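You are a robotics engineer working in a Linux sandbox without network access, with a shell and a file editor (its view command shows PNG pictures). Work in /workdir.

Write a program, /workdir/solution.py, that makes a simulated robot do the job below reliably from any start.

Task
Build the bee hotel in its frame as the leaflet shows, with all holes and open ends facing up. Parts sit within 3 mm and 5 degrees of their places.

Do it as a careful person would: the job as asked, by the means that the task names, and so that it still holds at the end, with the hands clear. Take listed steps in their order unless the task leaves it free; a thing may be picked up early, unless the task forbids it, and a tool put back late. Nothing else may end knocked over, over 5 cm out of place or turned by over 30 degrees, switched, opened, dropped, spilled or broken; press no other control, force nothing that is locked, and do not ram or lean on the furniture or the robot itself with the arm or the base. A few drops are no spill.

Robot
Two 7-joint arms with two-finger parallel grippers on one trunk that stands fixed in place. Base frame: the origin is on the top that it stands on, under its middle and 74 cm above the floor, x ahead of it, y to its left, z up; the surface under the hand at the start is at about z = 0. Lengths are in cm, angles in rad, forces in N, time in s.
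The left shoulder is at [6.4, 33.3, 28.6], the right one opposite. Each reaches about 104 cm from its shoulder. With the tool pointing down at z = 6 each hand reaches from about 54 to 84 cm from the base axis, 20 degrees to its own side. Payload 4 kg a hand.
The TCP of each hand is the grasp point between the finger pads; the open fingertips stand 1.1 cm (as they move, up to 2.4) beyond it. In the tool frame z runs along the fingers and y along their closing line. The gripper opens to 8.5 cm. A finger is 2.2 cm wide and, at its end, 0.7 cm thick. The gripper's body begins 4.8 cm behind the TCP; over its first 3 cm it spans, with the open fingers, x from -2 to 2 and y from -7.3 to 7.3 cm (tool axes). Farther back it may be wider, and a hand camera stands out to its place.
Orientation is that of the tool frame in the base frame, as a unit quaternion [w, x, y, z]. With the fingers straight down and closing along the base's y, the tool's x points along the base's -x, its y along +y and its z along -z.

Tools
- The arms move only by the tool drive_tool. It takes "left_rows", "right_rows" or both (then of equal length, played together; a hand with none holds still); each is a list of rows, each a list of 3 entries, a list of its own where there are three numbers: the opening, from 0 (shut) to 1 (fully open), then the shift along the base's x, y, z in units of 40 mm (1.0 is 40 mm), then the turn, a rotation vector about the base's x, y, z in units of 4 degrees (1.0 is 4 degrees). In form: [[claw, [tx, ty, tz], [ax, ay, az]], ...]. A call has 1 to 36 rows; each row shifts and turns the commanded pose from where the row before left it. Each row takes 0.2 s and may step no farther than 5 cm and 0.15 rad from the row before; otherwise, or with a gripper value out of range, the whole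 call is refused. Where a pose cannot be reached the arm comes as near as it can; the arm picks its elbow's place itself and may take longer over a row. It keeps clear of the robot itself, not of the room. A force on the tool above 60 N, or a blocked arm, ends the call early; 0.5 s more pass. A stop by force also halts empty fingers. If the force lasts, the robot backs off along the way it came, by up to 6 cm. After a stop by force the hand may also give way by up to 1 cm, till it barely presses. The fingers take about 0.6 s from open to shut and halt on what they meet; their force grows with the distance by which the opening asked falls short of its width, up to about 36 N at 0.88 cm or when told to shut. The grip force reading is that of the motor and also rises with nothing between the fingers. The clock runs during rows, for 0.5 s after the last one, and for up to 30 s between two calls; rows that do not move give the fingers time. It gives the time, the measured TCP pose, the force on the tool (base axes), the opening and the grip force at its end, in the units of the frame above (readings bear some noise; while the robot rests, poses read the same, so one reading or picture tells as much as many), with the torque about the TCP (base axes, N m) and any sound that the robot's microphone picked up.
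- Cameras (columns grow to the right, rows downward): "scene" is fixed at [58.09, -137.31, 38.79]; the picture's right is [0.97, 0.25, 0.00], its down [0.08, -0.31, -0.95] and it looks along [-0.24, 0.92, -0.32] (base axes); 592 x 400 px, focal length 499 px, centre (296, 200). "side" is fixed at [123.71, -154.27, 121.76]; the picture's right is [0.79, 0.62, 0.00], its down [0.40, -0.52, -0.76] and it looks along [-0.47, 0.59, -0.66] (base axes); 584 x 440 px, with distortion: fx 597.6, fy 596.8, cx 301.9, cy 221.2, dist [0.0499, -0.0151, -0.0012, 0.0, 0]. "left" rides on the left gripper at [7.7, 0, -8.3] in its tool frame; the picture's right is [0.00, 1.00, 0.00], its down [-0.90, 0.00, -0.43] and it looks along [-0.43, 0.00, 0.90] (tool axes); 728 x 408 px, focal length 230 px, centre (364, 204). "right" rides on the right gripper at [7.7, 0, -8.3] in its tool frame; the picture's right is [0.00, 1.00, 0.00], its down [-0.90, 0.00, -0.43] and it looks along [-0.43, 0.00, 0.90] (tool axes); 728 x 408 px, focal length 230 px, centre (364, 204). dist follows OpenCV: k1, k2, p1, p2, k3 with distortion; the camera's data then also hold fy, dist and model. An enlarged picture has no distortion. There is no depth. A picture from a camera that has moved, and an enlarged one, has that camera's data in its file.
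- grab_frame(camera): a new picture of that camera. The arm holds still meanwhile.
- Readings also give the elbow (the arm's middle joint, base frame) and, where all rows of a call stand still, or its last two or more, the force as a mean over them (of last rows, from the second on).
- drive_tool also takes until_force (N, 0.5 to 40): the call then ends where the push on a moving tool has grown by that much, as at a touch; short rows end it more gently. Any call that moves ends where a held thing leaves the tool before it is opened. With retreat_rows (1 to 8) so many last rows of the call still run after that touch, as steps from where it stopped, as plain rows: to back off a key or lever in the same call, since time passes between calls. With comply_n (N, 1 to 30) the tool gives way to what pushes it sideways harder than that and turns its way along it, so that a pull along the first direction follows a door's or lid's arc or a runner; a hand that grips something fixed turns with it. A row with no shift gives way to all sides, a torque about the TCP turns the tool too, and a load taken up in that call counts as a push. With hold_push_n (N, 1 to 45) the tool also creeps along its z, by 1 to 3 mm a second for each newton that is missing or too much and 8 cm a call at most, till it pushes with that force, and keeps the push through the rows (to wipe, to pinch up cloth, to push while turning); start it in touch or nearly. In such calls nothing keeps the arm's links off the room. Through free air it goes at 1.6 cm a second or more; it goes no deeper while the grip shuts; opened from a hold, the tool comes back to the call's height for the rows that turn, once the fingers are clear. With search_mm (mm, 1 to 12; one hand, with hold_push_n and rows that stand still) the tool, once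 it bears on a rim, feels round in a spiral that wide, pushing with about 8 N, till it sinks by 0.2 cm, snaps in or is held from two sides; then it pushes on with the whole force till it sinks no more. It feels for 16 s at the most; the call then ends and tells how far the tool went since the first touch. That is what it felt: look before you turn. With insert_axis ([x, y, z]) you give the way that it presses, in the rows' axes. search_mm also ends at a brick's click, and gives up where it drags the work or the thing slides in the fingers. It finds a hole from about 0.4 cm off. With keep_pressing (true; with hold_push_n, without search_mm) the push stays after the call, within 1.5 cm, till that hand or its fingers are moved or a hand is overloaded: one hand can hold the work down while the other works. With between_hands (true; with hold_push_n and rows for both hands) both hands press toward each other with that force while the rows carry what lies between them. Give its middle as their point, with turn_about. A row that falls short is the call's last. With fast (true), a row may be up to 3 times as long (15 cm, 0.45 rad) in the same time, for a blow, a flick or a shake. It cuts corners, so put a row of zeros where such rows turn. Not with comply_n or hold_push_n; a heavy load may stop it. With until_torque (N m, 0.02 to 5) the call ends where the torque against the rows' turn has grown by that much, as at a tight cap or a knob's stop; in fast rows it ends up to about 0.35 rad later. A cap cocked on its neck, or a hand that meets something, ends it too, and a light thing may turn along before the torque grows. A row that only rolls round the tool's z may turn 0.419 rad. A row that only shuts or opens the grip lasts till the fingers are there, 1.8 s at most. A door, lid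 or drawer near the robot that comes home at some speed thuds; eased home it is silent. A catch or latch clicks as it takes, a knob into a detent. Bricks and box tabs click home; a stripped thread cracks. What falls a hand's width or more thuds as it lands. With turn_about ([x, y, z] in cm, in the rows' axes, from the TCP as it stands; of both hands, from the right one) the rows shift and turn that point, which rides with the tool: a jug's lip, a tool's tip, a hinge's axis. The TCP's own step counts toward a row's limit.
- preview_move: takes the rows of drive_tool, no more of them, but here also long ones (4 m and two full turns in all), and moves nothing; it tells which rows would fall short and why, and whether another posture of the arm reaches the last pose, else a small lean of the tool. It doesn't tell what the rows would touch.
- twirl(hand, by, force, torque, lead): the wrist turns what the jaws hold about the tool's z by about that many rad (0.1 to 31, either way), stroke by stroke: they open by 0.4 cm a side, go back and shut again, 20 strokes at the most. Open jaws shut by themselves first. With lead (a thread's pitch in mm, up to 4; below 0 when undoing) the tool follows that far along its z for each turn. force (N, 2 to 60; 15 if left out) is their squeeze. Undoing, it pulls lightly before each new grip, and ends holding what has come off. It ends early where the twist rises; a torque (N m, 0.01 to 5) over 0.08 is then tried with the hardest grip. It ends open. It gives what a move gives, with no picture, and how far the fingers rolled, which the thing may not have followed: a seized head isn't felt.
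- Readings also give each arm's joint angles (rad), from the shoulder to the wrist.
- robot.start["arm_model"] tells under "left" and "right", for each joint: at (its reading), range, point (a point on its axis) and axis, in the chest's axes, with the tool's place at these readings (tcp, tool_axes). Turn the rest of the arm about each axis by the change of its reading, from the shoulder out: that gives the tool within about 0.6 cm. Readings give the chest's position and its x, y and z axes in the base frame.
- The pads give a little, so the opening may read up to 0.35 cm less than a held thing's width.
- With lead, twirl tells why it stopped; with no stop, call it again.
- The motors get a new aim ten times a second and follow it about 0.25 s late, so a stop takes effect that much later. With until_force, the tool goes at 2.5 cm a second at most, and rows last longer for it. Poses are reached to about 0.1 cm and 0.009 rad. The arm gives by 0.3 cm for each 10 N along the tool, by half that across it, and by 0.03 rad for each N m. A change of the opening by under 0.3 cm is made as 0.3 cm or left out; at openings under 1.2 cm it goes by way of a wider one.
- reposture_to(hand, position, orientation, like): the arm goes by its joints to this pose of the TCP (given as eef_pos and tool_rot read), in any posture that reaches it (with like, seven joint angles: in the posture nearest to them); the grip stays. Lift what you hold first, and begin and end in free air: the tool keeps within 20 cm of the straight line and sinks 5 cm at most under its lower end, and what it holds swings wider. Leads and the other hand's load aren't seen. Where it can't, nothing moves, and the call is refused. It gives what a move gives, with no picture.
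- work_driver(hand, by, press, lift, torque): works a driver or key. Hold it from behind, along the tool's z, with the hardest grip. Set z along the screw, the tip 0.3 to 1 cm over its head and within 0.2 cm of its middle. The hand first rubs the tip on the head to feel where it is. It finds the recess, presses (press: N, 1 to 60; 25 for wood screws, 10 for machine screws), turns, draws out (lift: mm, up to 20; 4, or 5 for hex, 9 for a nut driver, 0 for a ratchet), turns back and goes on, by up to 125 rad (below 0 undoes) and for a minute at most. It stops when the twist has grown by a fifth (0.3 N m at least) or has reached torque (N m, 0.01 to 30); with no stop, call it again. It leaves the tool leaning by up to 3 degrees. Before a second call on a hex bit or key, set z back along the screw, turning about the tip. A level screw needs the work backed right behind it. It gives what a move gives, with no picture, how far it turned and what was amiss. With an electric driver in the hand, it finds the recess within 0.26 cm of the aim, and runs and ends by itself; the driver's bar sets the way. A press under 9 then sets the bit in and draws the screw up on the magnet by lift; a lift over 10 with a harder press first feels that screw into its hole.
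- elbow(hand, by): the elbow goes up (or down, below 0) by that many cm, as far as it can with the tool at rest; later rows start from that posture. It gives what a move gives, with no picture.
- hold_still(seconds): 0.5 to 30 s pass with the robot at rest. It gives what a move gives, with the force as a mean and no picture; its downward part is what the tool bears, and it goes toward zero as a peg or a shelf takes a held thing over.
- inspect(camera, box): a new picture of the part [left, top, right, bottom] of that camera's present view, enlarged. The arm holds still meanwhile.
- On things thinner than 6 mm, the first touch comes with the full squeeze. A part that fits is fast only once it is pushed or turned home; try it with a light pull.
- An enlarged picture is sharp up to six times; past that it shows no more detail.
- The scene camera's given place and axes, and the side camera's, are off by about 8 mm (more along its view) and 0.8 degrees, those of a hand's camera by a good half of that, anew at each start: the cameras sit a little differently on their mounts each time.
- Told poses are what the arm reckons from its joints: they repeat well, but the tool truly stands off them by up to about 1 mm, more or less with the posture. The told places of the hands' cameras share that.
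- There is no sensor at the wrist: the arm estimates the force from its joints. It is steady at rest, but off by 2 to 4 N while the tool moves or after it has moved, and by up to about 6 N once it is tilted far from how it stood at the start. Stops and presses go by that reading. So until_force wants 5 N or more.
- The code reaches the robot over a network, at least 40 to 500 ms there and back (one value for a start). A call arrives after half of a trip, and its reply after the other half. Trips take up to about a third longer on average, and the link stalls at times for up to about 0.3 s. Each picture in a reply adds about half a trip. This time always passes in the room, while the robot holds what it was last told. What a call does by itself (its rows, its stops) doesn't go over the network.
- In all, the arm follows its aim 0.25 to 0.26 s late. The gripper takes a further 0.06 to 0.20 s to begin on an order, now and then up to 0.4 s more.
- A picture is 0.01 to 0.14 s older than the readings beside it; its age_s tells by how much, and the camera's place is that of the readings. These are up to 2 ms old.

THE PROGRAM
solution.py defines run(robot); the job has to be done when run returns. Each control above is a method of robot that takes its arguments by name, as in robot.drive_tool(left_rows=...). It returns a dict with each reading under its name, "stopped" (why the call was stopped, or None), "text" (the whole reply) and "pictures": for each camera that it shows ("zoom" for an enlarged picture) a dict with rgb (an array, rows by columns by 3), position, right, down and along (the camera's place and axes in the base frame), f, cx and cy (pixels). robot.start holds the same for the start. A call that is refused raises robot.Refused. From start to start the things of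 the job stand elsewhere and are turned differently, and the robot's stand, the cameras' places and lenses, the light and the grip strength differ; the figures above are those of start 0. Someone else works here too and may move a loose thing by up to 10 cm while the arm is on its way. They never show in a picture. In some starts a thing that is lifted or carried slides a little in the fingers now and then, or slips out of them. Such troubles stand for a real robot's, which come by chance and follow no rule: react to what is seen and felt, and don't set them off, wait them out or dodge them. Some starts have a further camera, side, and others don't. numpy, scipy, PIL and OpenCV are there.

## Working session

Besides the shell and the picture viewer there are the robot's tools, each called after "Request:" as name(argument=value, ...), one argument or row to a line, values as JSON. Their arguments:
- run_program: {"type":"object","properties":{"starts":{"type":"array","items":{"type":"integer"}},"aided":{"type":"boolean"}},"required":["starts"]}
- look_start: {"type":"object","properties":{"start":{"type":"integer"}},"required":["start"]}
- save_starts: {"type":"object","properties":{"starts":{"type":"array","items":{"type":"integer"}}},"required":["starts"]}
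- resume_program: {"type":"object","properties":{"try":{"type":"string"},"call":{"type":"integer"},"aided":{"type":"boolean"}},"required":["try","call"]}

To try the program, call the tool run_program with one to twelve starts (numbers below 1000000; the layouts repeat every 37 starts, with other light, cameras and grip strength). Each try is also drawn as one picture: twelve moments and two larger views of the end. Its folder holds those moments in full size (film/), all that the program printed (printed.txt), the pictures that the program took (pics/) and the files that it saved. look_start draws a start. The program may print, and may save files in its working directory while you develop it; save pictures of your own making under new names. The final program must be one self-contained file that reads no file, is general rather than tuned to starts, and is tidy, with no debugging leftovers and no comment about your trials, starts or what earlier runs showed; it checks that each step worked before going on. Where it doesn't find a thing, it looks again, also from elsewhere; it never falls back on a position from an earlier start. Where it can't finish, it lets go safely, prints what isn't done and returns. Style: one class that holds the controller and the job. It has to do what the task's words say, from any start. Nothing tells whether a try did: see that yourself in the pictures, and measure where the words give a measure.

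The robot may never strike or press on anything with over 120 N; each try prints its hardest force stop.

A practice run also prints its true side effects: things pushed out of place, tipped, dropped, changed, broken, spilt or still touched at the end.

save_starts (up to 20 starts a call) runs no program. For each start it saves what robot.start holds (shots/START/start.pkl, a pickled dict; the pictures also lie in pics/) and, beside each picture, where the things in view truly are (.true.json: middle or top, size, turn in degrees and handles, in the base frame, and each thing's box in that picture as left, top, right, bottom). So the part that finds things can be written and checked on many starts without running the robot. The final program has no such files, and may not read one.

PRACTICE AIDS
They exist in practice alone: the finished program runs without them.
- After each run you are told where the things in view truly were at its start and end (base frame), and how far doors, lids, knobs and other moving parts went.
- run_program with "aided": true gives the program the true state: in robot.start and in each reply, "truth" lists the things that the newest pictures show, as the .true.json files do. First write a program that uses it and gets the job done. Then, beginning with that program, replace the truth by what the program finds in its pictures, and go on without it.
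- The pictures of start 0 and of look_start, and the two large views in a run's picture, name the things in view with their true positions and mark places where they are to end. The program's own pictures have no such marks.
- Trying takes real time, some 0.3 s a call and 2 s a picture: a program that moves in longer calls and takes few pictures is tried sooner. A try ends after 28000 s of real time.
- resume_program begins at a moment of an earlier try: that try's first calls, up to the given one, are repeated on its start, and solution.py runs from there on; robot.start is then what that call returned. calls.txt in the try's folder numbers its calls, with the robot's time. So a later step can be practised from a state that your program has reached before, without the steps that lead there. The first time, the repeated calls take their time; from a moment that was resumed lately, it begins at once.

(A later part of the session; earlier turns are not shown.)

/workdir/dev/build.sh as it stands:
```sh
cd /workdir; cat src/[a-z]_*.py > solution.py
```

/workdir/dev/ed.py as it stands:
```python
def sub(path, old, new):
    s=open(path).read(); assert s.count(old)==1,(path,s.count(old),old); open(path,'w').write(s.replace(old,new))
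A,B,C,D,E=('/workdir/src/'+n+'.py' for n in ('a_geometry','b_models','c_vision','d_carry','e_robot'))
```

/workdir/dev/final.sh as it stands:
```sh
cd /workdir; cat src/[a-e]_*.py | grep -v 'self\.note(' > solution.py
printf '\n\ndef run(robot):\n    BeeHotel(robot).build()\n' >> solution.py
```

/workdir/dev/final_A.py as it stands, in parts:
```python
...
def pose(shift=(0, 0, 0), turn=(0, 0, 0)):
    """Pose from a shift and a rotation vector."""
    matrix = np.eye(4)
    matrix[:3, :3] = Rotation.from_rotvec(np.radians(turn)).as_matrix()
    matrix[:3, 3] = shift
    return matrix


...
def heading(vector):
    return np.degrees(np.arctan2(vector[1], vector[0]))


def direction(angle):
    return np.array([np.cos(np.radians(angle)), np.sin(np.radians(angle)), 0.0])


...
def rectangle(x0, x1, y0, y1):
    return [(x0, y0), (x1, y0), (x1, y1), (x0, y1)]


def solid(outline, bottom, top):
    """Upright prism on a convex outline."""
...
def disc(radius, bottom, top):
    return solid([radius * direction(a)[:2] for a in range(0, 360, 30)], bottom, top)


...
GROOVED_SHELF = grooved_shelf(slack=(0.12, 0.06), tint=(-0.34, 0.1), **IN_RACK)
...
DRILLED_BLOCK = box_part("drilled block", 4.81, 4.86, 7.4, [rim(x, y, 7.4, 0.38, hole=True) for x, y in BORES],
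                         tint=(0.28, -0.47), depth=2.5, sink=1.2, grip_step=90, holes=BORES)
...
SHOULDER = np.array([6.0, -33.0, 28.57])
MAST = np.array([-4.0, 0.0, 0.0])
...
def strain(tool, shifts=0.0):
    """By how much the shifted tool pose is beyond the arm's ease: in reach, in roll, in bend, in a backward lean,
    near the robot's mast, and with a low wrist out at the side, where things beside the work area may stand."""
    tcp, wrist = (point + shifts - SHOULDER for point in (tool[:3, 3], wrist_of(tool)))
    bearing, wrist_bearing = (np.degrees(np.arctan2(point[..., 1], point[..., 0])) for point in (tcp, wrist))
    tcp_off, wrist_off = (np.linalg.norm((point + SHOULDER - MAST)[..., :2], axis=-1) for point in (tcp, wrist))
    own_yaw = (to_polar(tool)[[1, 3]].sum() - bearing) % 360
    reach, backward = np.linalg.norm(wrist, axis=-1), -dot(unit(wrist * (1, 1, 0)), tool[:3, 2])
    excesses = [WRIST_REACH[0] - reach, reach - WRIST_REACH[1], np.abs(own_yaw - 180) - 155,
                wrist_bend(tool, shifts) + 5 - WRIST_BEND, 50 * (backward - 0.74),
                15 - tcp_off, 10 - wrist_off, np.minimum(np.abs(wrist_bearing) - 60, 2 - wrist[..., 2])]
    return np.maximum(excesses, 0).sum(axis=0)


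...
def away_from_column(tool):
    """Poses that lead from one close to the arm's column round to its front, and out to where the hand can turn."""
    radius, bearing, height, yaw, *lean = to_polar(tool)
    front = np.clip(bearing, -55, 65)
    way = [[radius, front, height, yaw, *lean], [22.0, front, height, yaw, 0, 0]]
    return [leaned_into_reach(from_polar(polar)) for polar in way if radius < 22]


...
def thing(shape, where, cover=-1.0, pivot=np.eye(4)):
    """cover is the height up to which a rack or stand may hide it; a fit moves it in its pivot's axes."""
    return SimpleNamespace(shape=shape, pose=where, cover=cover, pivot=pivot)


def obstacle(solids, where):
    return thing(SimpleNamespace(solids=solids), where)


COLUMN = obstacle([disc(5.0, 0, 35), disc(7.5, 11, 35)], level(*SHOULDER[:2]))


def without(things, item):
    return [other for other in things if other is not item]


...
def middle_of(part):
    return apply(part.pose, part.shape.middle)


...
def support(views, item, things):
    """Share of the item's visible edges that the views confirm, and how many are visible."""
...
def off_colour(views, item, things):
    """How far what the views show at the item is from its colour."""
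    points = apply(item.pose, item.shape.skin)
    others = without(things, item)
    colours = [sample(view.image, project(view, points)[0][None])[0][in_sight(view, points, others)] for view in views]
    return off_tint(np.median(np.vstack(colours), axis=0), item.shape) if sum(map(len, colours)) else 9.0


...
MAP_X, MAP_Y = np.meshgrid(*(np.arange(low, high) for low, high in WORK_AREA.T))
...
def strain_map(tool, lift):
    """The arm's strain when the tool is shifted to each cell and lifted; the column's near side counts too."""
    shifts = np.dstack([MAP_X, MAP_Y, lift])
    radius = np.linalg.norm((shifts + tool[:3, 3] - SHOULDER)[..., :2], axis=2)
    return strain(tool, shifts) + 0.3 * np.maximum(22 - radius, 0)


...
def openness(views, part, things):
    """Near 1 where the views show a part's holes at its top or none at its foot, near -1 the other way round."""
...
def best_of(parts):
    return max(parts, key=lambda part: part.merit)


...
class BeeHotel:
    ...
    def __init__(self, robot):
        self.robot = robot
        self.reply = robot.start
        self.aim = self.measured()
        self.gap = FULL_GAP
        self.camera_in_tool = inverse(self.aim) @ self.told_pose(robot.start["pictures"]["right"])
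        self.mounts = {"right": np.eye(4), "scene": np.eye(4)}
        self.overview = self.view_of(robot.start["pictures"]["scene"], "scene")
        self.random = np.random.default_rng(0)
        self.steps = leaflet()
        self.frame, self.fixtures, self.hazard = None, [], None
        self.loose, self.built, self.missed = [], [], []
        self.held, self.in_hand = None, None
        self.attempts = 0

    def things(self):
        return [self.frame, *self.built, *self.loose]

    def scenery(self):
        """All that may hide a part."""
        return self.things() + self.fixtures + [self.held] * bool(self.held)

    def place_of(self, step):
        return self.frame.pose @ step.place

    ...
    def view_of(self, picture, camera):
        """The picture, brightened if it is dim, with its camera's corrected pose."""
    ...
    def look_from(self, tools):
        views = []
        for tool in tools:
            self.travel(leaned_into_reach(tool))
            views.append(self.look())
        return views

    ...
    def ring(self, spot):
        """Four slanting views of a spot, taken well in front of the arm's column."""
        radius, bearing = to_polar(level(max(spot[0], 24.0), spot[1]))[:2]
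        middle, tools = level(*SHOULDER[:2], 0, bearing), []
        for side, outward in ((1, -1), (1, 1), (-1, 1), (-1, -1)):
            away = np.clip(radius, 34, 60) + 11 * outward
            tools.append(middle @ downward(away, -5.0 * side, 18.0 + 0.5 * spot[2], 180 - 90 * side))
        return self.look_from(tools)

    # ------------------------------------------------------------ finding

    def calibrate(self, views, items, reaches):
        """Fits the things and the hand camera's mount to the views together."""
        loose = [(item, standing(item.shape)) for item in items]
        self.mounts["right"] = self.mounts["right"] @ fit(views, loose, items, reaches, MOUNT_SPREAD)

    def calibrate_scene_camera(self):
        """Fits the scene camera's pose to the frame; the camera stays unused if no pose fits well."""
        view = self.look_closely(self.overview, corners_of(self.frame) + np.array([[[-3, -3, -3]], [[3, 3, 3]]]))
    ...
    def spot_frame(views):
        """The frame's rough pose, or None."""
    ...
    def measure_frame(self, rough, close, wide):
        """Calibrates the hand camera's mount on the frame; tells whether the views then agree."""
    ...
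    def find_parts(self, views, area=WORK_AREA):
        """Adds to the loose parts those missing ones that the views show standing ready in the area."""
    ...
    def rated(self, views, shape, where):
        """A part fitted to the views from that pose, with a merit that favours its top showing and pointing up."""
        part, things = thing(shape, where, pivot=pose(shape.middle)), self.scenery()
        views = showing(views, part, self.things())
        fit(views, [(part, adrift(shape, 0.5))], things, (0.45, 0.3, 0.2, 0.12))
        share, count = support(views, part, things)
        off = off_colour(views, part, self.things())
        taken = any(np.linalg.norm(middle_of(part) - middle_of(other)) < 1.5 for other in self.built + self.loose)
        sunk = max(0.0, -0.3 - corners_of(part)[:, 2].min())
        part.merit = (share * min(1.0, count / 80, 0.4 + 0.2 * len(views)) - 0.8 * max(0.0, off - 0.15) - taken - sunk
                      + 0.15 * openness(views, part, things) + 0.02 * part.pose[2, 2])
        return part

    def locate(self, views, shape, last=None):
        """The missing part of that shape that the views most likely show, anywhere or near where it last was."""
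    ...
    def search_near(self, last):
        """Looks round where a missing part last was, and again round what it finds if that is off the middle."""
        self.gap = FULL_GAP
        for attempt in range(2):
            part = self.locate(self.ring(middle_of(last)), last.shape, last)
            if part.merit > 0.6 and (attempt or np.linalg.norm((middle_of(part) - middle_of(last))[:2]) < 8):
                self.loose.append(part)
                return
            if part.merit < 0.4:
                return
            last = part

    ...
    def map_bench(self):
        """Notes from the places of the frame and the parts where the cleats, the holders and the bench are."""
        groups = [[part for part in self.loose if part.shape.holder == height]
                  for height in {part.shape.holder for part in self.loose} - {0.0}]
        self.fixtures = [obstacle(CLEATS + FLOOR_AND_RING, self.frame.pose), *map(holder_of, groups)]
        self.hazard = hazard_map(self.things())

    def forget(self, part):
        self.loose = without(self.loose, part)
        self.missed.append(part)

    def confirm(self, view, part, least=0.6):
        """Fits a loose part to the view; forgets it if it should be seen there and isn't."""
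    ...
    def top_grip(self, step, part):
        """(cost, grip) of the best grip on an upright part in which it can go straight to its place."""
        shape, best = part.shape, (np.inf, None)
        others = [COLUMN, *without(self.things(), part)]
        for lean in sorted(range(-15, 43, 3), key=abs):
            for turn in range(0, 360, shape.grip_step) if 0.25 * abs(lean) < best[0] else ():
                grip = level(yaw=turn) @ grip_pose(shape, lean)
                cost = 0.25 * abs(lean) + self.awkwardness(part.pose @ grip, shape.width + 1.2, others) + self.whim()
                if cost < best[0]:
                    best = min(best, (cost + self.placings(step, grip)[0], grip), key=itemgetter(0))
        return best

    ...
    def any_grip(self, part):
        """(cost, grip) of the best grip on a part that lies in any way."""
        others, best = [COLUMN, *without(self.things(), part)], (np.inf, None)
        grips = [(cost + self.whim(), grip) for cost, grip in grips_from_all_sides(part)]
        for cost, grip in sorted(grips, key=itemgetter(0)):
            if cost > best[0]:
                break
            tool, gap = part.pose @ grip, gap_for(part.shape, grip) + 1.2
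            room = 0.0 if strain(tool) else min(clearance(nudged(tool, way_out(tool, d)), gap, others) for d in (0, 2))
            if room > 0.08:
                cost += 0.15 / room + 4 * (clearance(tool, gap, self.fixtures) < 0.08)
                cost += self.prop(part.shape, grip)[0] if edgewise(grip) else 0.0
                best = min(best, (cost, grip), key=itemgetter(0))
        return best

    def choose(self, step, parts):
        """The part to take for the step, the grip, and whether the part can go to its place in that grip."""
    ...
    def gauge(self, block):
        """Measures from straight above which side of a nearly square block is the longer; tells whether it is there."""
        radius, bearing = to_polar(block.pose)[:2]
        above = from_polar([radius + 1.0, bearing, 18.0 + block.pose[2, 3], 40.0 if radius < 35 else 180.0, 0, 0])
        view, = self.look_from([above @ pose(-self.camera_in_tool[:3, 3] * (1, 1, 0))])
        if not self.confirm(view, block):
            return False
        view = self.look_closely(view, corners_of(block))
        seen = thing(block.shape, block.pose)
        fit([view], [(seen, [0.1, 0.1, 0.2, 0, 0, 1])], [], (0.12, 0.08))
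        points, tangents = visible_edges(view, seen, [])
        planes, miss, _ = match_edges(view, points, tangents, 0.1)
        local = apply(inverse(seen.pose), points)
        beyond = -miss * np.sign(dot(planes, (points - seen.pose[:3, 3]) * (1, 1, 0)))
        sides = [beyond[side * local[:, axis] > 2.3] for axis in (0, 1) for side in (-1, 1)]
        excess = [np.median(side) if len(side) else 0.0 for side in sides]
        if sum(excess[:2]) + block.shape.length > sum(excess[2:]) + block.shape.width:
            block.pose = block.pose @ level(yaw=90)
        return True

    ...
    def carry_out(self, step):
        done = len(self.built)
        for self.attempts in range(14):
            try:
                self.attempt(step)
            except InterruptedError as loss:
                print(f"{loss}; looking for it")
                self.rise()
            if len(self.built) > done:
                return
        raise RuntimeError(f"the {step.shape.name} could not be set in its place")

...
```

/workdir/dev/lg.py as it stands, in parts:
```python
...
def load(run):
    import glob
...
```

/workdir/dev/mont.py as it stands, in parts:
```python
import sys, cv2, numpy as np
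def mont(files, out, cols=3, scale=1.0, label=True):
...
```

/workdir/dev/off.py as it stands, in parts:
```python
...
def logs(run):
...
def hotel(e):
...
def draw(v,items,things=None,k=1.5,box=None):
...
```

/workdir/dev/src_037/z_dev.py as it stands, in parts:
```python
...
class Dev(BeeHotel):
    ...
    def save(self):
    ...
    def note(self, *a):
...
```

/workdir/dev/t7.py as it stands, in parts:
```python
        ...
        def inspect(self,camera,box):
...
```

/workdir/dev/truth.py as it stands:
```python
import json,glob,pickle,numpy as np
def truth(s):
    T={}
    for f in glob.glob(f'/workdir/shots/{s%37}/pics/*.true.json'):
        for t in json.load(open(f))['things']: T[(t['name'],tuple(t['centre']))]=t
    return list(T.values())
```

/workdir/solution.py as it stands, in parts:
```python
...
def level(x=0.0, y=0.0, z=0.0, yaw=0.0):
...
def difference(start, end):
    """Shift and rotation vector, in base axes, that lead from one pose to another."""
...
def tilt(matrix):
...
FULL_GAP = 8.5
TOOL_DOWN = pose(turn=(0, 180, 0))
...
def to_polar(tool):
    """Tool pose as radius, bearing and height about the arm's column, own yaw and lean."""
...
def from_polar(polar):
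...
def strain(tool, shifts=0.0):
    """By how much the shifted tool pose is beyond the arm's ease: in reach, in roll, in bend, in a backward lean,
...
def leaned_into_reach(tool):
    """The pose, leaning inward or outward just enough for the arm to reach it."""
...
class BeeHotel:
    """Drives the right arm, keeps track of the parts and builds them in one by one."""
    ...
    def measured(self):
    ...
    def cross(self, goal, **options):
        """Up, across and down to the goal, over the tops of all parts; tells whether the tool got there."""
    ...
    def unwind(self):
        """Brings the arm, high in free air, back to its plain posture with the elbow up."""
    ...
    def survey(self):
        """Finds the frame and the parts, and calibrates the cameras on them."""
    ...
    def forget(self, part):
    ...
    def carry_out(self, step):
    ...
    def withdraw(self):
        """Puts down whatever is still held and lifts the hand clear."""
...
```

View /workdir/dev/m1.png

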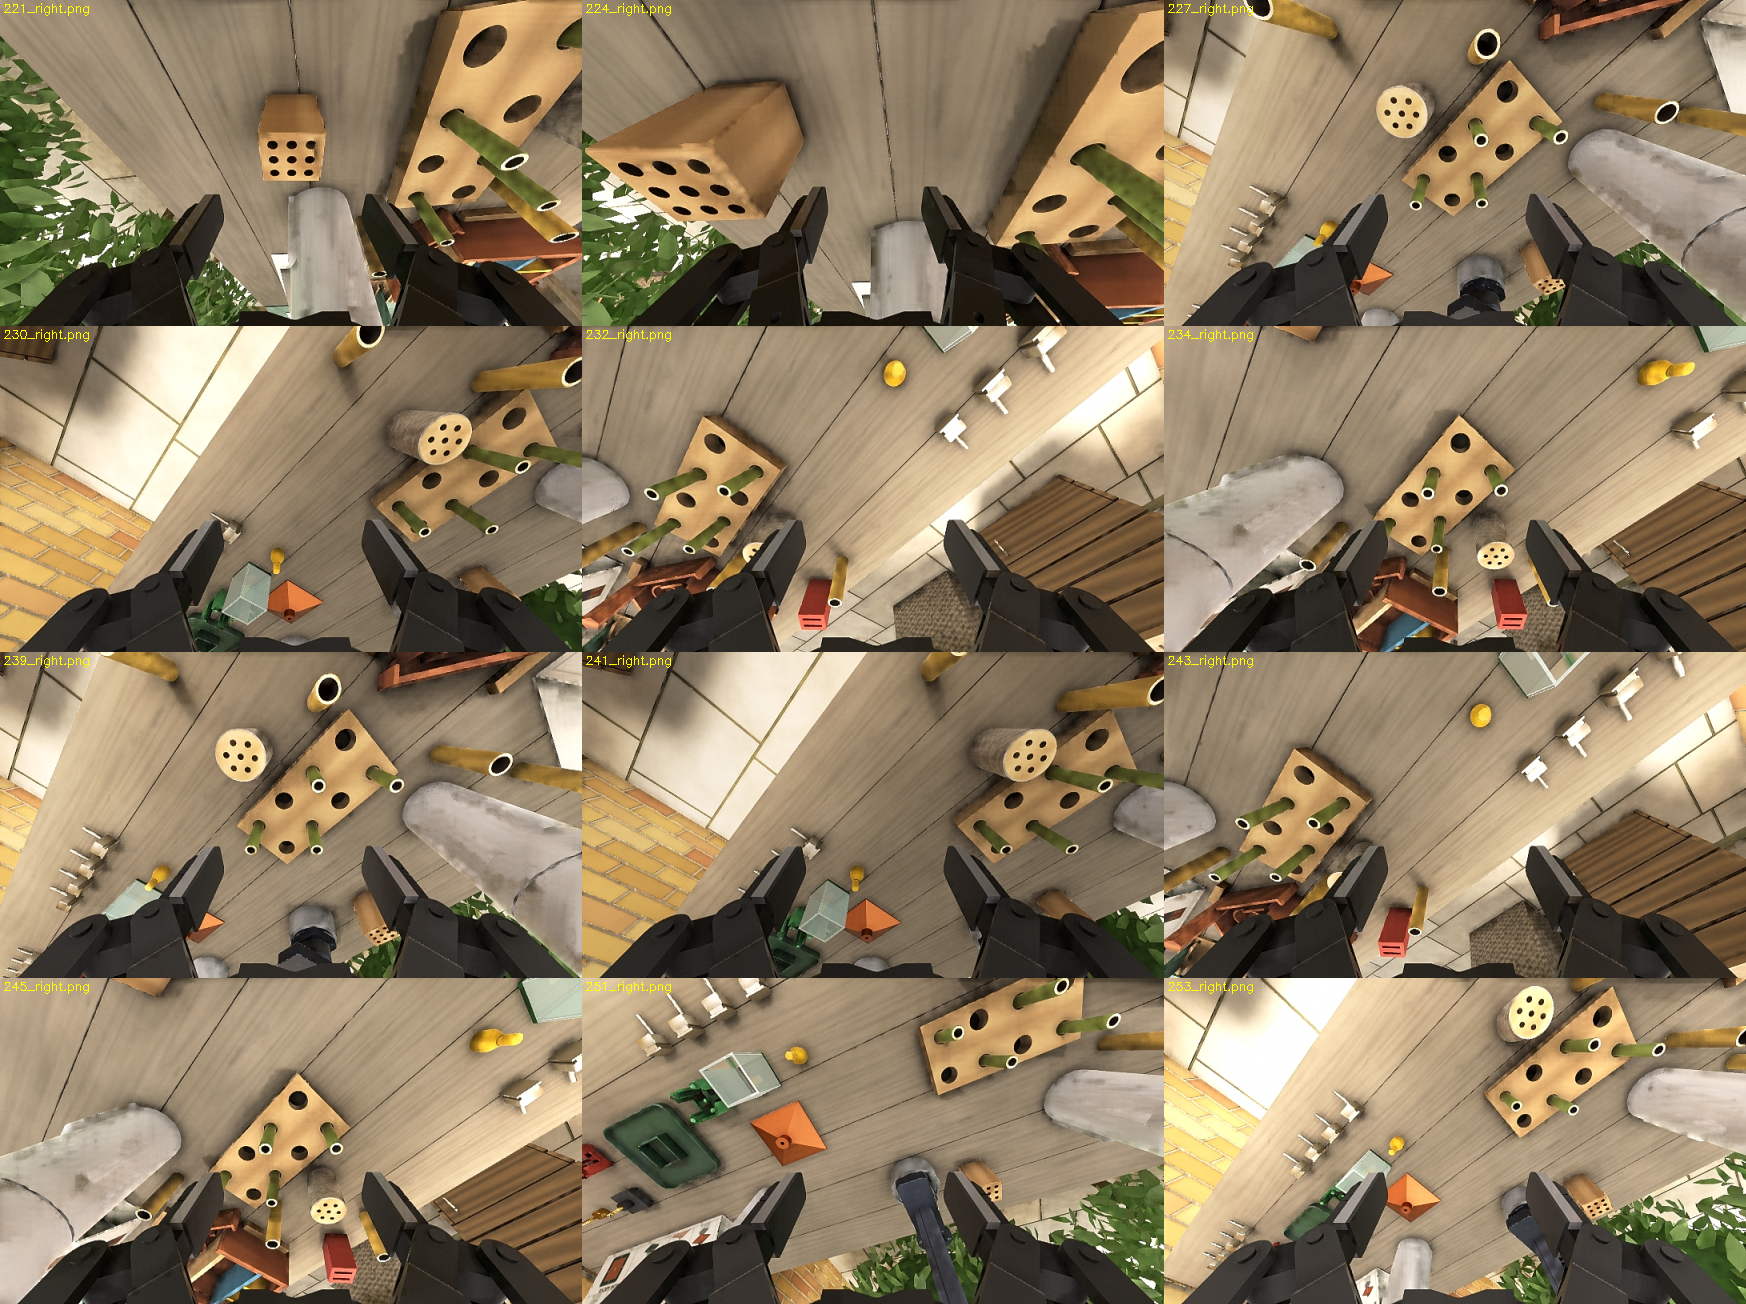

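```bash
cd /workdir; sh dev/final.sh; cat >> solution.py <<'E'

def run(robot):
    h = BeeHotel.__new__(BeeHotel); h.robot = robot; h.reply = robot.start; h.aim = h.measured(); h.gap = FULL_GAP; h.held = None
    from PIL import Image
    h.unwind()
    Image.fromarray(robot.inspect(camera="scene", box=[200, 0, 400, 200])["pictures"]["zoom"]["rgb"]).save("mast.png")
    for x, y in ((-4, -12.7), (0, -10), (-6, -20), (5, -7)):
        for yaw in (60, 150, 240, 320):
            r, b = to_polar(level(x, y))[:2]
            goal = leaned_into_reach(from_polar([r, b, 11.0, yaw, 0, 0]))
            ok = h.cross(goal, until_force=None) if False else h.cross(goal)
            s, t = difference(goal, h.measured())
            print(x, y, yaw, ok, round(float(strain(goal)), 1), round(tilt(goal @ TOOL_DOWN)), s.round(1), t.round(0), h.reply["stopped"], np.round(h.reply["right_joint angles"], 1))
            if x == -4 and yaw == 150:
                Image.fromarray(robot.inspect(camera="scene", box=[200, 0, 400, 200])["pictures"]["zoom"]["rgb"]).save("mast2.png")
            if not ok: h.unwind()
E
```

```text
(no output)
```

Request:
resume_program(
  try="046_start25",
  call=193,
)

```text
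start 25: the program ran to its end; ended at 444 s after 31 calls; force stops 0; side effects: none; picture: runs/047_start25/film.png
truly, at the start (base frame, cm): grooved shelf board middle [31.5, -79.0, 3.6], turned 90.0 degrees; plain shelf board middle [26.5, -79.0, 3.6], turned 90.0 degrees; divider board middle [36.5, -83.7, 3.6], turned 90.0 degrees; drilled block middle [43.7, -1.4, 3.7], turned 175.0 degrees; roof board middle [21.5, -79.0, 5.0], turned 90.0 degrees; divider board middle [36.5, -74.3, 3.6], turned 90.0 degrees; drilled block middle [3.9, -16.7, 3.7], turned 172.0 degrees; roof board middle [16.5, -79.0, 5.0], turned 90.0 degrees; lacewing block middle [47.8, -29.5, 3.7], turned 130.0 degrees; cane plate middle [45.7, -81.5, 1.7], turned -98.0 degrees; thick bamboo cane middle [13.3, -38.0, 4.5], turned 165.0 degrees; thin bamboo cane middle [19.0, -29.5, 4.5], turned 90.0 degrees; thin bamboo cane middle [25.0, -23.7, 4.5], turned 90.0 degrees; thick bamboo cane middle [46.3, -19.9, 4.5], turned 15.0 degrees; thick bamboo cane middle [30.8, -30.1, 4.5], turned 64.0 degrees; thin bamboo cane middle [19.0, -17.9, 4.5], turned 90.0 degrees
truly, at the end (base frame, cm): grooved shelf board middle [36.4, -49.0, 4.2], turned 90.0 degrees; plain shelf board middle [27.8, -49.0, 4.2], turned 90.0 degrees; divider board middle [39.4, -46.1, 4.2], turned 180.0 degrees; drilled block middle [39.3, -54.9, 4.9], turned 90.0 degrees; roof board middle [21.5, -79.0, 5.0], turned 90.0 degrees; divider board middle [39.4, -52.0, 4.2], turned 180.0 degrees; drilled block middle [-4.0, -12.7, 3.7], turned 175.0 degrees; roof board middle [16.5, -79.0, 5.0], turned 90.0 degrees; lacewing block middle [47.8, -29.5, 3.7], turned 130.0 degrees; cane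 plate middle [45.7, -81.5, 1.7], turned -98.0 degrees; thick bamboo cane middle [13.3, -38.0, 4.5], turned 165.0 degrees; thin bamboo cane middle [19.0, -29.5, 4.5], turned 90.0 degrees; thin bamboo cane middle [25.0, -23.7, 4.5], turned 90.0 degrees; thick bamboo cane middle [46.3, -19.9, 4.5], turned 15.0 degrees; thick bamboo cane middle [30.8, -30.1, 4.5], turned 64.0 degrees; thin bamboo cane middle [19.0, -17.9, 4.5], turned 90.0 degrees
-4 -12.7 60 True 2.3 0 [-0.  -0.1  0. ] [-0.  0.  0.] None [ 1.5  0.3 -0.6  2.4  0.3  0.5 -2.4]
-4 -12.7 150 True 2.3 0 [-0.  -0.1  0. ] [-0. -0. -0.] None [ 1.2  0.4 -1.   2.4  0.6  0.6 -1.2]
-4 -12.7 240 True 2.3 0 [ 0.  -0.1  0. ] [0. 0. 0.] None [ 1.   0.7 -1.4  2.4  0.9  0.9 -0.1]
-4 -12.7 320 True 2.3 0 [ 0.  -0.1  0. ] [-0. -0. -0.] None [ 1.1  1.  -1.7  2.4  1.1  1.2  1. ]
0 -10 60 False 4.2 0 [-1.9 -1.1  1.6] [ -0.   0. 128.] None [ 0.9  0.4 -1.2  2.4  0.6  0.7 -0.7]
0 -10 150 False 4.2 0 [-1.9 -1.1  1.6] [-0.  0. 38.] None [ 0.9  0.4 -1.2  2.4  0.6  0.7 -0.7]
0 -10 240 True 4.2 0 [-0.1 -0.   0. ] [-0.  0. -0.] None [ 0.8  0.7 -1.4  2.4  0.9  0.9 -0.1]
0 -10 320 True 4.2 0 [-0.1 -0.  -0. ] [0. 0. 0.] None [ 0.9  1.  -1.7  2.4  1.1  1.2  1. ]
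-6 -20 60 True 0.0 8 [-0.  -0.   0.2] [-0. -0.  0.] None [ 1.5  0.3 -1.   2.5  0.4  0.7 -2.6]
-6 -20 150 True 0.0 8 [-0.  0.  0.] [-0. -0. -0.] None [ 1.4  0.4 -1.1  2.5  0.6  0.7 -1.2]
-6 -20 240 True 0.0 8 [-0.  0.  0.] [-0. -0. -0.] None [ 1.3  0.6 -1.4  2.5  0.8  0.9  0.1]
-6 -20 320 True 0.0 8 [ 0.   0.  -0.1] [-0. -0. -0.] None [ 1.3  0.8 -1.6  2.5  0.9  1.1  1.2]
5 -7 60 True 3.6 0 [-0.  -0.  -0.1] [-0.  0.  0.] None [ 1.2  0.3 -0.5  2.4  0.3  0.5 -2.4]
5 -7 150 True 3.6 0 [-0.1 -0.  -0.1] [-0.  0.  0.] None [ 0.9  0.4 -0.9  2.4  0.6  0.6 -1.2]
5 -7 240 False 3.6 0 [-0.   0.   1.6] [ -0.   0. -29.] None [ 0.6  0.6 -1.3  2.3  0.8  0.8 -0.3]
5 -7 320 True 3.6 0 [-0.   0.   0.1] [ 0.  0. -0.] None [ 2.   0.3  0.5  2.4 -0.3  0.5  2.7]
```

```bash
cd /workdir/runs/047_start25; python /workdir/dev/mont.py /workdir/dev/m1.png 2 1.3 mast.png mast2.png; python -c "
import cv2; print(cv2.imread('mast.png').shape)"; ls pics | head; cat pics/*zoom.json | head -40
```

```text
(400, 592, 3)
230_zoom.json
230_zoom.png
233_zoom.json
233_zoom.png
{"position": [115.33, -141.48, 55.74], "right": [0.7511, 0.6602, 0.0], "down": [0.2321, -0.2641, -0.9362], "along": [-0.6181, 0.7031, -0.3516], "f": 1099.0, "cx": 288.0, "cy": 400.0, "age_s": 0.032}{"position": [115.33, -141.48, 55.74], "right": [0.7511, 0.6602, 0.0], "down": [0.2321, -0.2641, -0.9362], "along": [-0.6181, 0.7031, -0.3516], "f": 1099.0, "cx": 288.0, "cy": 400.0, "age_s": 0.034}
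```

View /workdir/dev/m1.png

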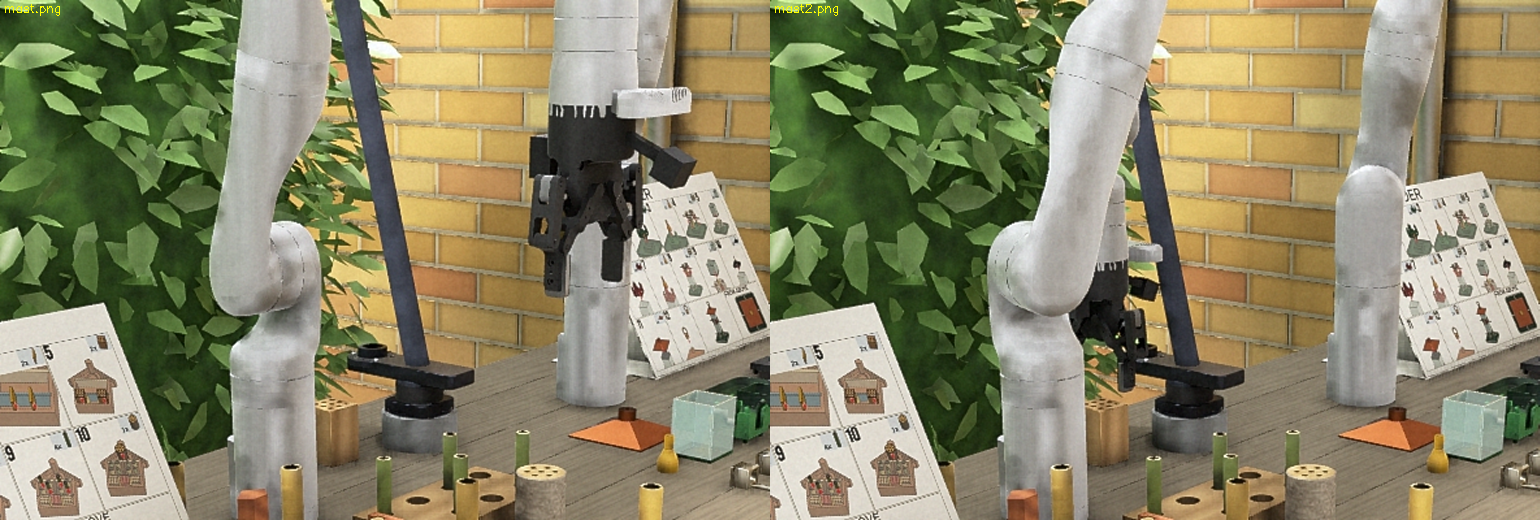

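```bash
cd /workdir/dev; sh build.sh; cat > t54.py <<'E'
from off import *
import json
d='/workdir/runs/046_start25/pics/'
fs=sorted(glob.glob(d+'*_right.png'),key=lambda f:int(f.split('/')[-1].split('_')[0]))
def pic(f):
    p=json.load(open(f[:-3]+'json')); p['rgb']=cv2.imread(f)[:,:,::-1].copy(); return p
L,_=logs('045_start195'); h=hotel(dict(L[0],mount=np.eye(4))); h.reply={'right_finger_gap':8.53}
def V(f):
    p=pic(f); v=h.view_of(p,'right'); v.rgb=p['rgb']; v.tag=f[-13:]; return v
pol=[to_polar(V(f).tool)[:4].round(0) for f in fs[:14]]; print(pol[:2])
k=[i for i,p in enumerate(pol) if p[0]==37][0]
wide=[V(f) for f in fs[k:k+8]]; close=[V(f) for f in fs[k+8:k+12]]
print(h.measure_frame(h.spot_frame(wide),close,wide)); h.find_parts(close+wide); h.calibrate(close+wide,h.things(),(0.2,0.15,0.1)); h.map_bench(); print(len(h.loose))
h.loose=[p for p in h.loose if p.shape not in (GROOVED_SHELF,) and p.shape.name not in('plain shelf','divider','drilled block')] if 0 else [p for p in h.loose if p.shape.name not in('grooved shelf','plain shelf','divider','drilled block')]
h.built=[thing(s.shape,h.place_of(s)) for s in h.steps[:5]]
num=lambda f:int(f.split('/')[-1].split('_')[0])
rest=[f for f in fs if num(f)>=227]
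h.note=lambda *a: print(*a)
if __name__=='__main__':
    last=thing(DRILLED_BLOCK,level(3.9,-16.7,0,172))
    p=h.locate([V(f) for f in rest[:4]],DRILLED_BLOCK,last)
    p=h.locate([V(f) for f in rest[4:8]],DRILLED_BLOCK,p)
    p=h.locate([V(f) for f in rest[8:16]],DRILLED_BLOCK)
    vs=[V(f) for f in rest[16:20]]; p=h.locate(vs,DRILLED_BLOCK,p)
    print(support(vs,p,h.scenery()),off_colour(vs,p,h.things()),openness(vs,p,h.scenery()),[support([v],p,h.scenery()) for v in vs],[off_colour([v],p,h.things()) for v in vs])
    mont([draw(v,[p],h.scenery(),1.1) for v in vs],'m1.png',2)
E
time python t54.py
```

```text
[array([ 35., -90.,  35.,  90.]), array([ 37., -66.,  27.,  90.])]
True
19
  locate drilled block [ 21.253 -13.216   3.967] [ 0.008  1.    -0.03 ] 0.5834692246695686
  locate drilled block [ 24.064 -15.799   4.299] [ 0.991 -0.006 -0.137] 0.5698287116827736
  locate drilled block [ 23.708 -28.509   4.264] [-0.992  0.124  0.003] 0.5410914634336308
  locate drilled block [ 20.613 -33.666   5.853] [-0.165 -0.424 -0.891] 0.40948977815156234
(np.float64(0.7431318850620933), 46) 0.002873611303075738 0.0 [(np.float64(0.0), 0), (np.float64(0.0), 0), (np.float64(0.7431318850620933), 46), (np.float64(0.0), 0)] [9.0, 9.0, np.float64(0.002873611303075738), 9.0]
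real	2m22.815s
user	2m26.647s
sys	0m1.488s
```

View /workdir/dev/m1.png

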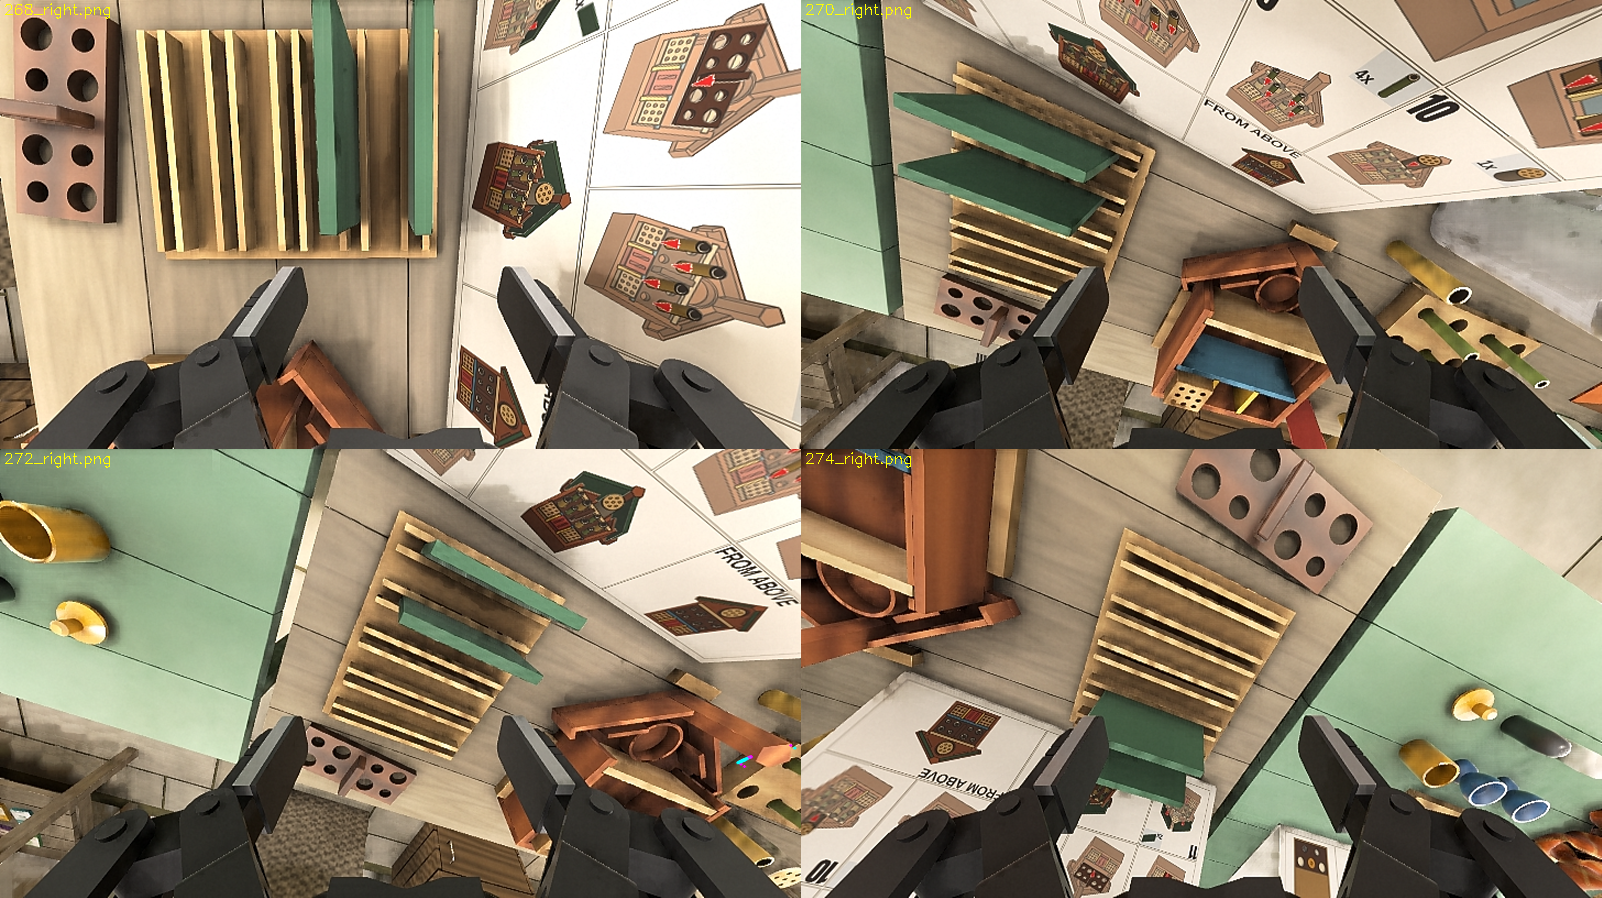

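```bash
cd /workdir/dev; python - <<'E'
from ed import *
sub(B, "15 - tcp_off, 10 - wrist_off", "10 - tcp_off, 10 - wrist_off")
sub(C, "COLUMN = obstacle([disc(5.0, 0, 35), disc(7.5, 11, 35)], level(*SHOULDER[:2]))",
 "COLUMN = obstacle([disc(5.0, 0, 35), disc(7.5, 11, 35)], level(*SHOULDER[:2]))\nMAST_ZONE = obstacle([solid(rectangle(-8, 10, -5, 5), 0, 35)], pose(MAST))")
sub(D, '''the column's near side counts too."""
    shifts = np.dstack([MAP_X, MAP_Y, lift])
    radius = np.linalg.norm((shifts + tool[:3, 3] - SHOULDER)[..., :2], axis=2)
    return strain(tool, shifts) + 0.3 * np.maximum(22 - radius, 0)''',
'''nearness to column and mast counts too."""
    shifts = np.dstack([MAP_X, MAP_Y, lift])
    column, mast = (np.linalg.norm((shifts + tool[:3, 3] - post)[..., :2], axis=2) for post in (SHOULDER, MAST))
    return strain(tool, shifts) + 0.3 * np.maximum(22 - column, 0) + np.maximum(15 - mast, 0)''')
sub(B, '''"""Poses that lead from one close to the arm's column round to its front, and out to where the hand can turn."""''',
 '''"""Poses that lead from one near or beside the arm's column round to its front, where the hand can turn."""''')
sub(B, "for polar in way if radius < 22]", "for polar in way if radius < 22 or bearing > 85]")
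sub(E, '''    # ------------------------------------------------------------ finding
''', '''    def fan(self, spot):
        """Three views aimed back at a spot beside the arm's column."""
        side, tools = np.copysign(1, spot[1] - SHOULDER[1]), []
        for radius, bearing in ((22.0, 30 * side), (22.0, 62 * side), (33.0, 62 * side)):
            yaw = heading(spot - SHOULDER - radius * direction(bearing)) - bearing
            tools.append(from_polar([radius, bearing, 22.0, np.clip(yaw % 360, 30, 330), 0, 0]))
        return self.look_from(tools)

    # ------------------------------------------------------------ finding
''')
sub(E, '''            part = self.locate(self.ring(middle_of(last)), last.shape, last)
            if part.merit > 0.6 and (attempt or np.linalg.norm((middle_of(part) - middle_of(last))[:2]) < 8):''',
'''            spot = middle_of(last)
            part = self.locate(self.ring(spot), last.shape, last)
            if part.merit < 0.8 and spot[0] < 20:
                part = best_of([part, self.locate(self.fan(spot), last.shape, last)])
            if part.merit > 0.6 and (attempt or np.linalg.norm((middle_of(part) - spot)[:2]) < 8):''')
sub(E, "        self.loose, self.built, self.missed = [], [], []\n", "        self.loose, self.built, self.missed, self.empty_spots = [], [], [], []\n")
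sub(E, '''        self.loose = without(self.loose, part)
        self.missed.append(part)
''', '''        self.loose = without(self.loose, part)
        self.missed.append(part)
        self.empty_spots.append(middle_of(part))
''')
sub(E, '''        part.merit = (share * min(1.0, count / 80, 0.4 + 0.2 * len(views)) - 0.8 * max(0.0, off - 0.15) - taken - sunk
                      + 0.15 * openness(views, part, things) + 0.02 * part.pose[2, 2])''',
'''        doubt = sum(np.linalg.norm(middle_of(part) - spot) < 10 for spot in self.empty_spots)
        part.merit = (share * min(1.0, count / 80, 0.4 + 0.2 * len(views)) - 0.8 * max(0.0, off - 0.15) - taken - sunk
                      - 0.04 * doubt + 0.15 * openness(views, part, things) + 0.02 * part.pose[2, 2])''')
sub(E, "        done = len(self.built)\n", "        done, self.empty_spots = len(self.built), []\n")
sub(E, "        others = [COLUMN, *without(self.things(), part)]\n", "        others = [COLUMN, MAST_ZONE, *without(self.things(), part)]\n")
sub(E, "        others, best = [COLUMN, *without(self.things(), part)], (np.inf, None)", "        others, best = [COLUMN, MAST_ZONE, *without(self.things(), part)], (np.inf, None)")
sub(E, '''        above = from_polar([radius + 1.0, bearing, 18.0 + block.pose[2, 3], 40.0 if radius < 35 else 180.0, 0, 0])
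        view, = self.look_from([above @ pose(-self.camera_in_tool[:3, 3] * (1, 1, 0))])
''', '''        tools = [from_polar([radius + 1.0, bearing, 18.0 + block.pose[2, 3], yaw, 0, 0])
                 @ pose(-self.camera_in_tool[:3, 3] * (1, 1, 0)) for yaw in (40, 280, 240, 180)[3 * (radius > 35):]]
        view, = self.look_from([max(tools, key=lambda tool: min(15, np.linalg.norm(tool[:2, 3] - MAST[:2])))])
''')
E
sh build.sh; cat > t55.py <<'E'
from off import *
from t54 import h
h.note=lambda *a: None
st=h.steps[5]
for x,y,yaw in [(-4,-12.7,175),(-4,-12.7,130),(0,-10,20),(5,-7,0),(-6,-20,30),(-3,-25,10),(1,-24,45),(8,-3,10),(3.9,-16.7,172),(6.1,-22,164),(11.4,-13.1,50),(-8,-15,0)]:
    p=thing(DRILLED_BLOCK,level(x,y,0,yaw)); h.loose.append(p)
    radius,bearing=to_polar(p.pose)[:2]
    tools = [from_polar([radius + 1.0, bearing, 18.0, w, 0, 0]) @ pose(-h.camera_in_tool[:3, 3] * (1, 1, 0)) for w in (40, 280, 240, 180)[3 * (radius > 35):]]
    g=max(tools, key=lambda tool: min(15, np.linalg.norm(tool[:2, 3] - MAST[:2])))
    try:
        part,grip,direct=h.choose(st,[p]); r=(direct,to_polar(p.pose@grip).round(0))
    except RuntimeError as e: r=e
    print(x,y,r,'gauge',to_polar(leaned_into_reach(g)).round(0))
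    h.loose.pop()
E
python t55.py
```

```text
[array([ 35., -90.,  35.,  90.]), array([ 37., -66.,  27.,  90.])]
True
19
-4 -12.7 (True, array([ 23., 116.,   7., 329.,   2.,   3.])) gauge [ 16. 116.  18. 180.  -0.   0.]
-4 -12.7 (True, array([ 23., 117.,   7., 283., -35.,  -8.])) gauge [ 16. 116.  18. 180.  -0.   0.]
0 -10 (False, array([ 24., 111.,   7., 269., -40.,   1.])) gauge [ 22.  87.  18. 258.  -0.   0.]
5 -7 (False, array([ 26.,  85.,   5., 275.,  50.,   4.])) gauge [ 29.  77.  18. 295.  -0.  -0.]
-6 -20 (True, array([ 18., 133.,   7., 167.,   3.,  12.])) gauge [ 25. 144.  18.  28.   0.  -0.]
-3 -25 (True, array([ 12., 137.,   7., 143.,  16.,  21.])) gauge [ 20. 153.  18.  25.   0.  -0.]
1 -24 (True, array([ 11., 120.,   7., 195.,  -8.,  29.])) gauge [ 18. 135.  18.  24.   0.  -0.]
8 -3 (False, array([ 30.,  84.,   6., 106.,  19.,   6.])) gauge [ 33.  73.  18. 293.  -0.  -0.]
3.9 -16.7 (True, array([ 17.,  98.,   7., 254., -29.,   9.])) gauge [ 20.  75.  18. 302.  -0.  -0.]
6.1 -22 (True, array([ 11.,  89.,   7., 165.,   7.,  26.])) gauge [ 19. 105.  18.  24.   0.  -0.]
11.4 -13.1 (True, array([ 21.,  75.,   7., 155.,   4.,   8.])) gauge [ 24.  56.  18. 298.  -0.  -0.]
-8 -15 (True, array([ 23., 128.,   7., 322.,   2.,   2.])) gauge [ 30. 138.  18.  30.   0.  -0.]
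```

Request:
run_program(
  starts=[25],
)

```text
start 25: the program ran to its end; ended at 1164 s after 630 calls; force stops 0; side effects: none; picture: runs/048_start25/film.png
truly, at the start (base frame, cm): grooved shelf board middle [31.5, -79.0, 3.6], turned 90.0 degrees; plain shelf board middle [26.5, -79.0, 3.6], turned 90.0 degrees; divider board middle [36.5, -83.7, 3.6], turned 90.0 degrees; drilled block middle [43.7, -1.4, 3.7], turned 175.0 degrees; roof board middle [21.5, -79.0, 5.0], turned 90.0 degrees; divider board middle [36.5, -74.3, 3.6], turned 90.0 degrees; drilled block middle [3.9, -16.7, 3.7], turned 172.0 degrees; roof board middle [16.5, -79.0, 5.0], turned 90.0 degrees; lacewing block middle [47.8, -29.5, 3.7], turned 130.0 degrees; cane plate middle [45.7, -81.5, 1.7], turned -98.0 degrees; thick bamboo cane middle [13.3, -38.0, 4.5], turned 165.0 degrees; thin bamboo cane middle [19.0, -29.5, 4.5], turned 90.0 degrees; thin bamboo cane middle [25.0, -23.7, 4.5], turned 90.0 degrees; thick bamboo cane middle [46.3, -19.9, 4.5], turned 15.0 degrees; thick bamboo cane middle [30.8, -30.1, 4.5], turned 64.0 degrees; thin bamboo cane middle [19.0, -17.9, 4.5], turned 90.0 degrees
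truly, at the end (base frame, cm): grooved shelf board middle [36.4, -49.0, 4.2], turned 90.0 degrees; plain shelf board middle [27.9, -49.0, 4.2], turned 90.0 degrees; divider board middle [39.4, -46.1, 4.2], turned 180.0 degrees; drilled block middle [39.4, -54.9, 4.9], turned 90.0 degrees; roof board middle [23.1, -55.4, 5.6], turned 125.0 degrees; divider board middle [39.4, -52.0, 4.2], turned 180.0 degrees; drilled block middle [39.4, -43.2, 4.9], turned -91.0 degrees; roof board middle [23.1, -42.6, 5.6], turned -125.0 degrees; lacewing block middle [39.4, -49.0, 4.9], turned 90.0 degrees; cane plate middle [32.2, -49.1, 7.3], turned -90.0 degrees; thick bamboo cane middle [30.4, -42.8, 5.7], turned 149.0 degrees; thin bamboo cane middle [34.1, -42.8, 5.7], turned -15.0 degrees; thin bamboo cane middle [34.0, -51.9, 5.7], turned -31.0 degrees; thick bamboo cane middle [34.0, -46.3, 5.7], turned -89.0 degrees; thick bamboo cane middle [30.3, -51.9, 5.7], turned -12.0 degrees; thin bamboo cane middle [30.3, -55.4, 5.7], turned -46.0 degrees
The bee hotel is built.
```

```bash
cd /workdir/dev; sed -n '/== step 5/,/== step 6/p' ../runs/048_start25/notes.txt | grep -v "across\|frame\|aligned" | sed 's/  */ /g' | cut -c1-140 | head -40
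```

```text
== step 5 t 315.60 #83
pick drilled block 33.01 [ 3.85 -16.59 0. ] [ 16.64 98.6 7.3 253.4 -28.75 8.57] #83
 seen drilled block [ 0.01 -0.12 -0.29] (1.00,142) #84
 gauge [48.26 48.66] 13 13 13 13 #85
pick drilled block 33.01 [ 3.87 -16.71 0. ] [ 16.52 98.61 7.3 253.09 -28.7 8.73] #85
! unwind [-0.13 0.42 -1.77 2.36 0.51 0.94 1.46] #85
 seen drilled block [ 0.03 0.03 -0.35] (0.93,197) #86
 seen drilled block [ 0.13 -0.03 0.41] (0.76,197) #87
 gap 4.84 #87
 way [(11, 3.7), (89, 8.4), (8, 8.5)] #87
 in hand [ 0.14 0.01 -0.15 -0.35 -0.09 -0.13] (0.97,187) (0.90,182) #89
 in hand [ 0.09 -0.06 -0.09 -0.05 -0.1 -0.41] (0.93,187) (0.89,140) #91
 in hand [ 0.16 -0.07 -0.14 0.06 0.12 -0.29] (0.94,185) (0.94,131) #93
 in hand [ 0.17 -0.07 -0.15 0.23 0.1 -0.11] (0.94,185) (0.97,131) #95
 entry 0.00 [ 0.01 0.02 -0.87 0.17 -0.01 -0.04] #95
 in hand [ 0.16 -0.07 -0.15 0.16 0.07 -0.11] (0.92,170) (0.91,101) #97
 entered [-0. -0.01 -0.85 0.13 -0.08 0. ] #97
 seated 0.00 [-0.01 0.02 1.23 0.05 0. -0.02] #97
 check [-0.05 -0.08 0.06 -0.1 0.02 -0.31] (0.92,152) #98
== step 6 t 406.70 #98
```

```bash
cd /workdir/dev; cat > res25.py <<'E'

class Proxy:
    def __init__(self, robot):
        self.r = robot; self.start = dict(robot.start)
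        self.start['pictures'] = {c: robot.grab_frame(camera=c)['pictures'][c] for c in ('right', 'scene')}
    def __getattr__(self, n): return getattr(self.r, n)
def run(robot):
    h = Dev(Proxy(robot))
    try:
        steps = h.steps; h.steps = steps[6:]
        h.survey()
        h.steps = steps; h.built = [thing(s.shape, h.place_of(s)) for s in steps[:5]]
        h.forget(thing(DRILLED_BLOCK, level(3.9, -16.7, 0, 172)))
        h.note("== step", 5, "t", h.reply["t"])
        h.carry_out(steps[5]); h.withdraw()
    finally: h.save()
E
sh build.sh; cat res25.py >> ../solution.py
```

```text
(no output)
```

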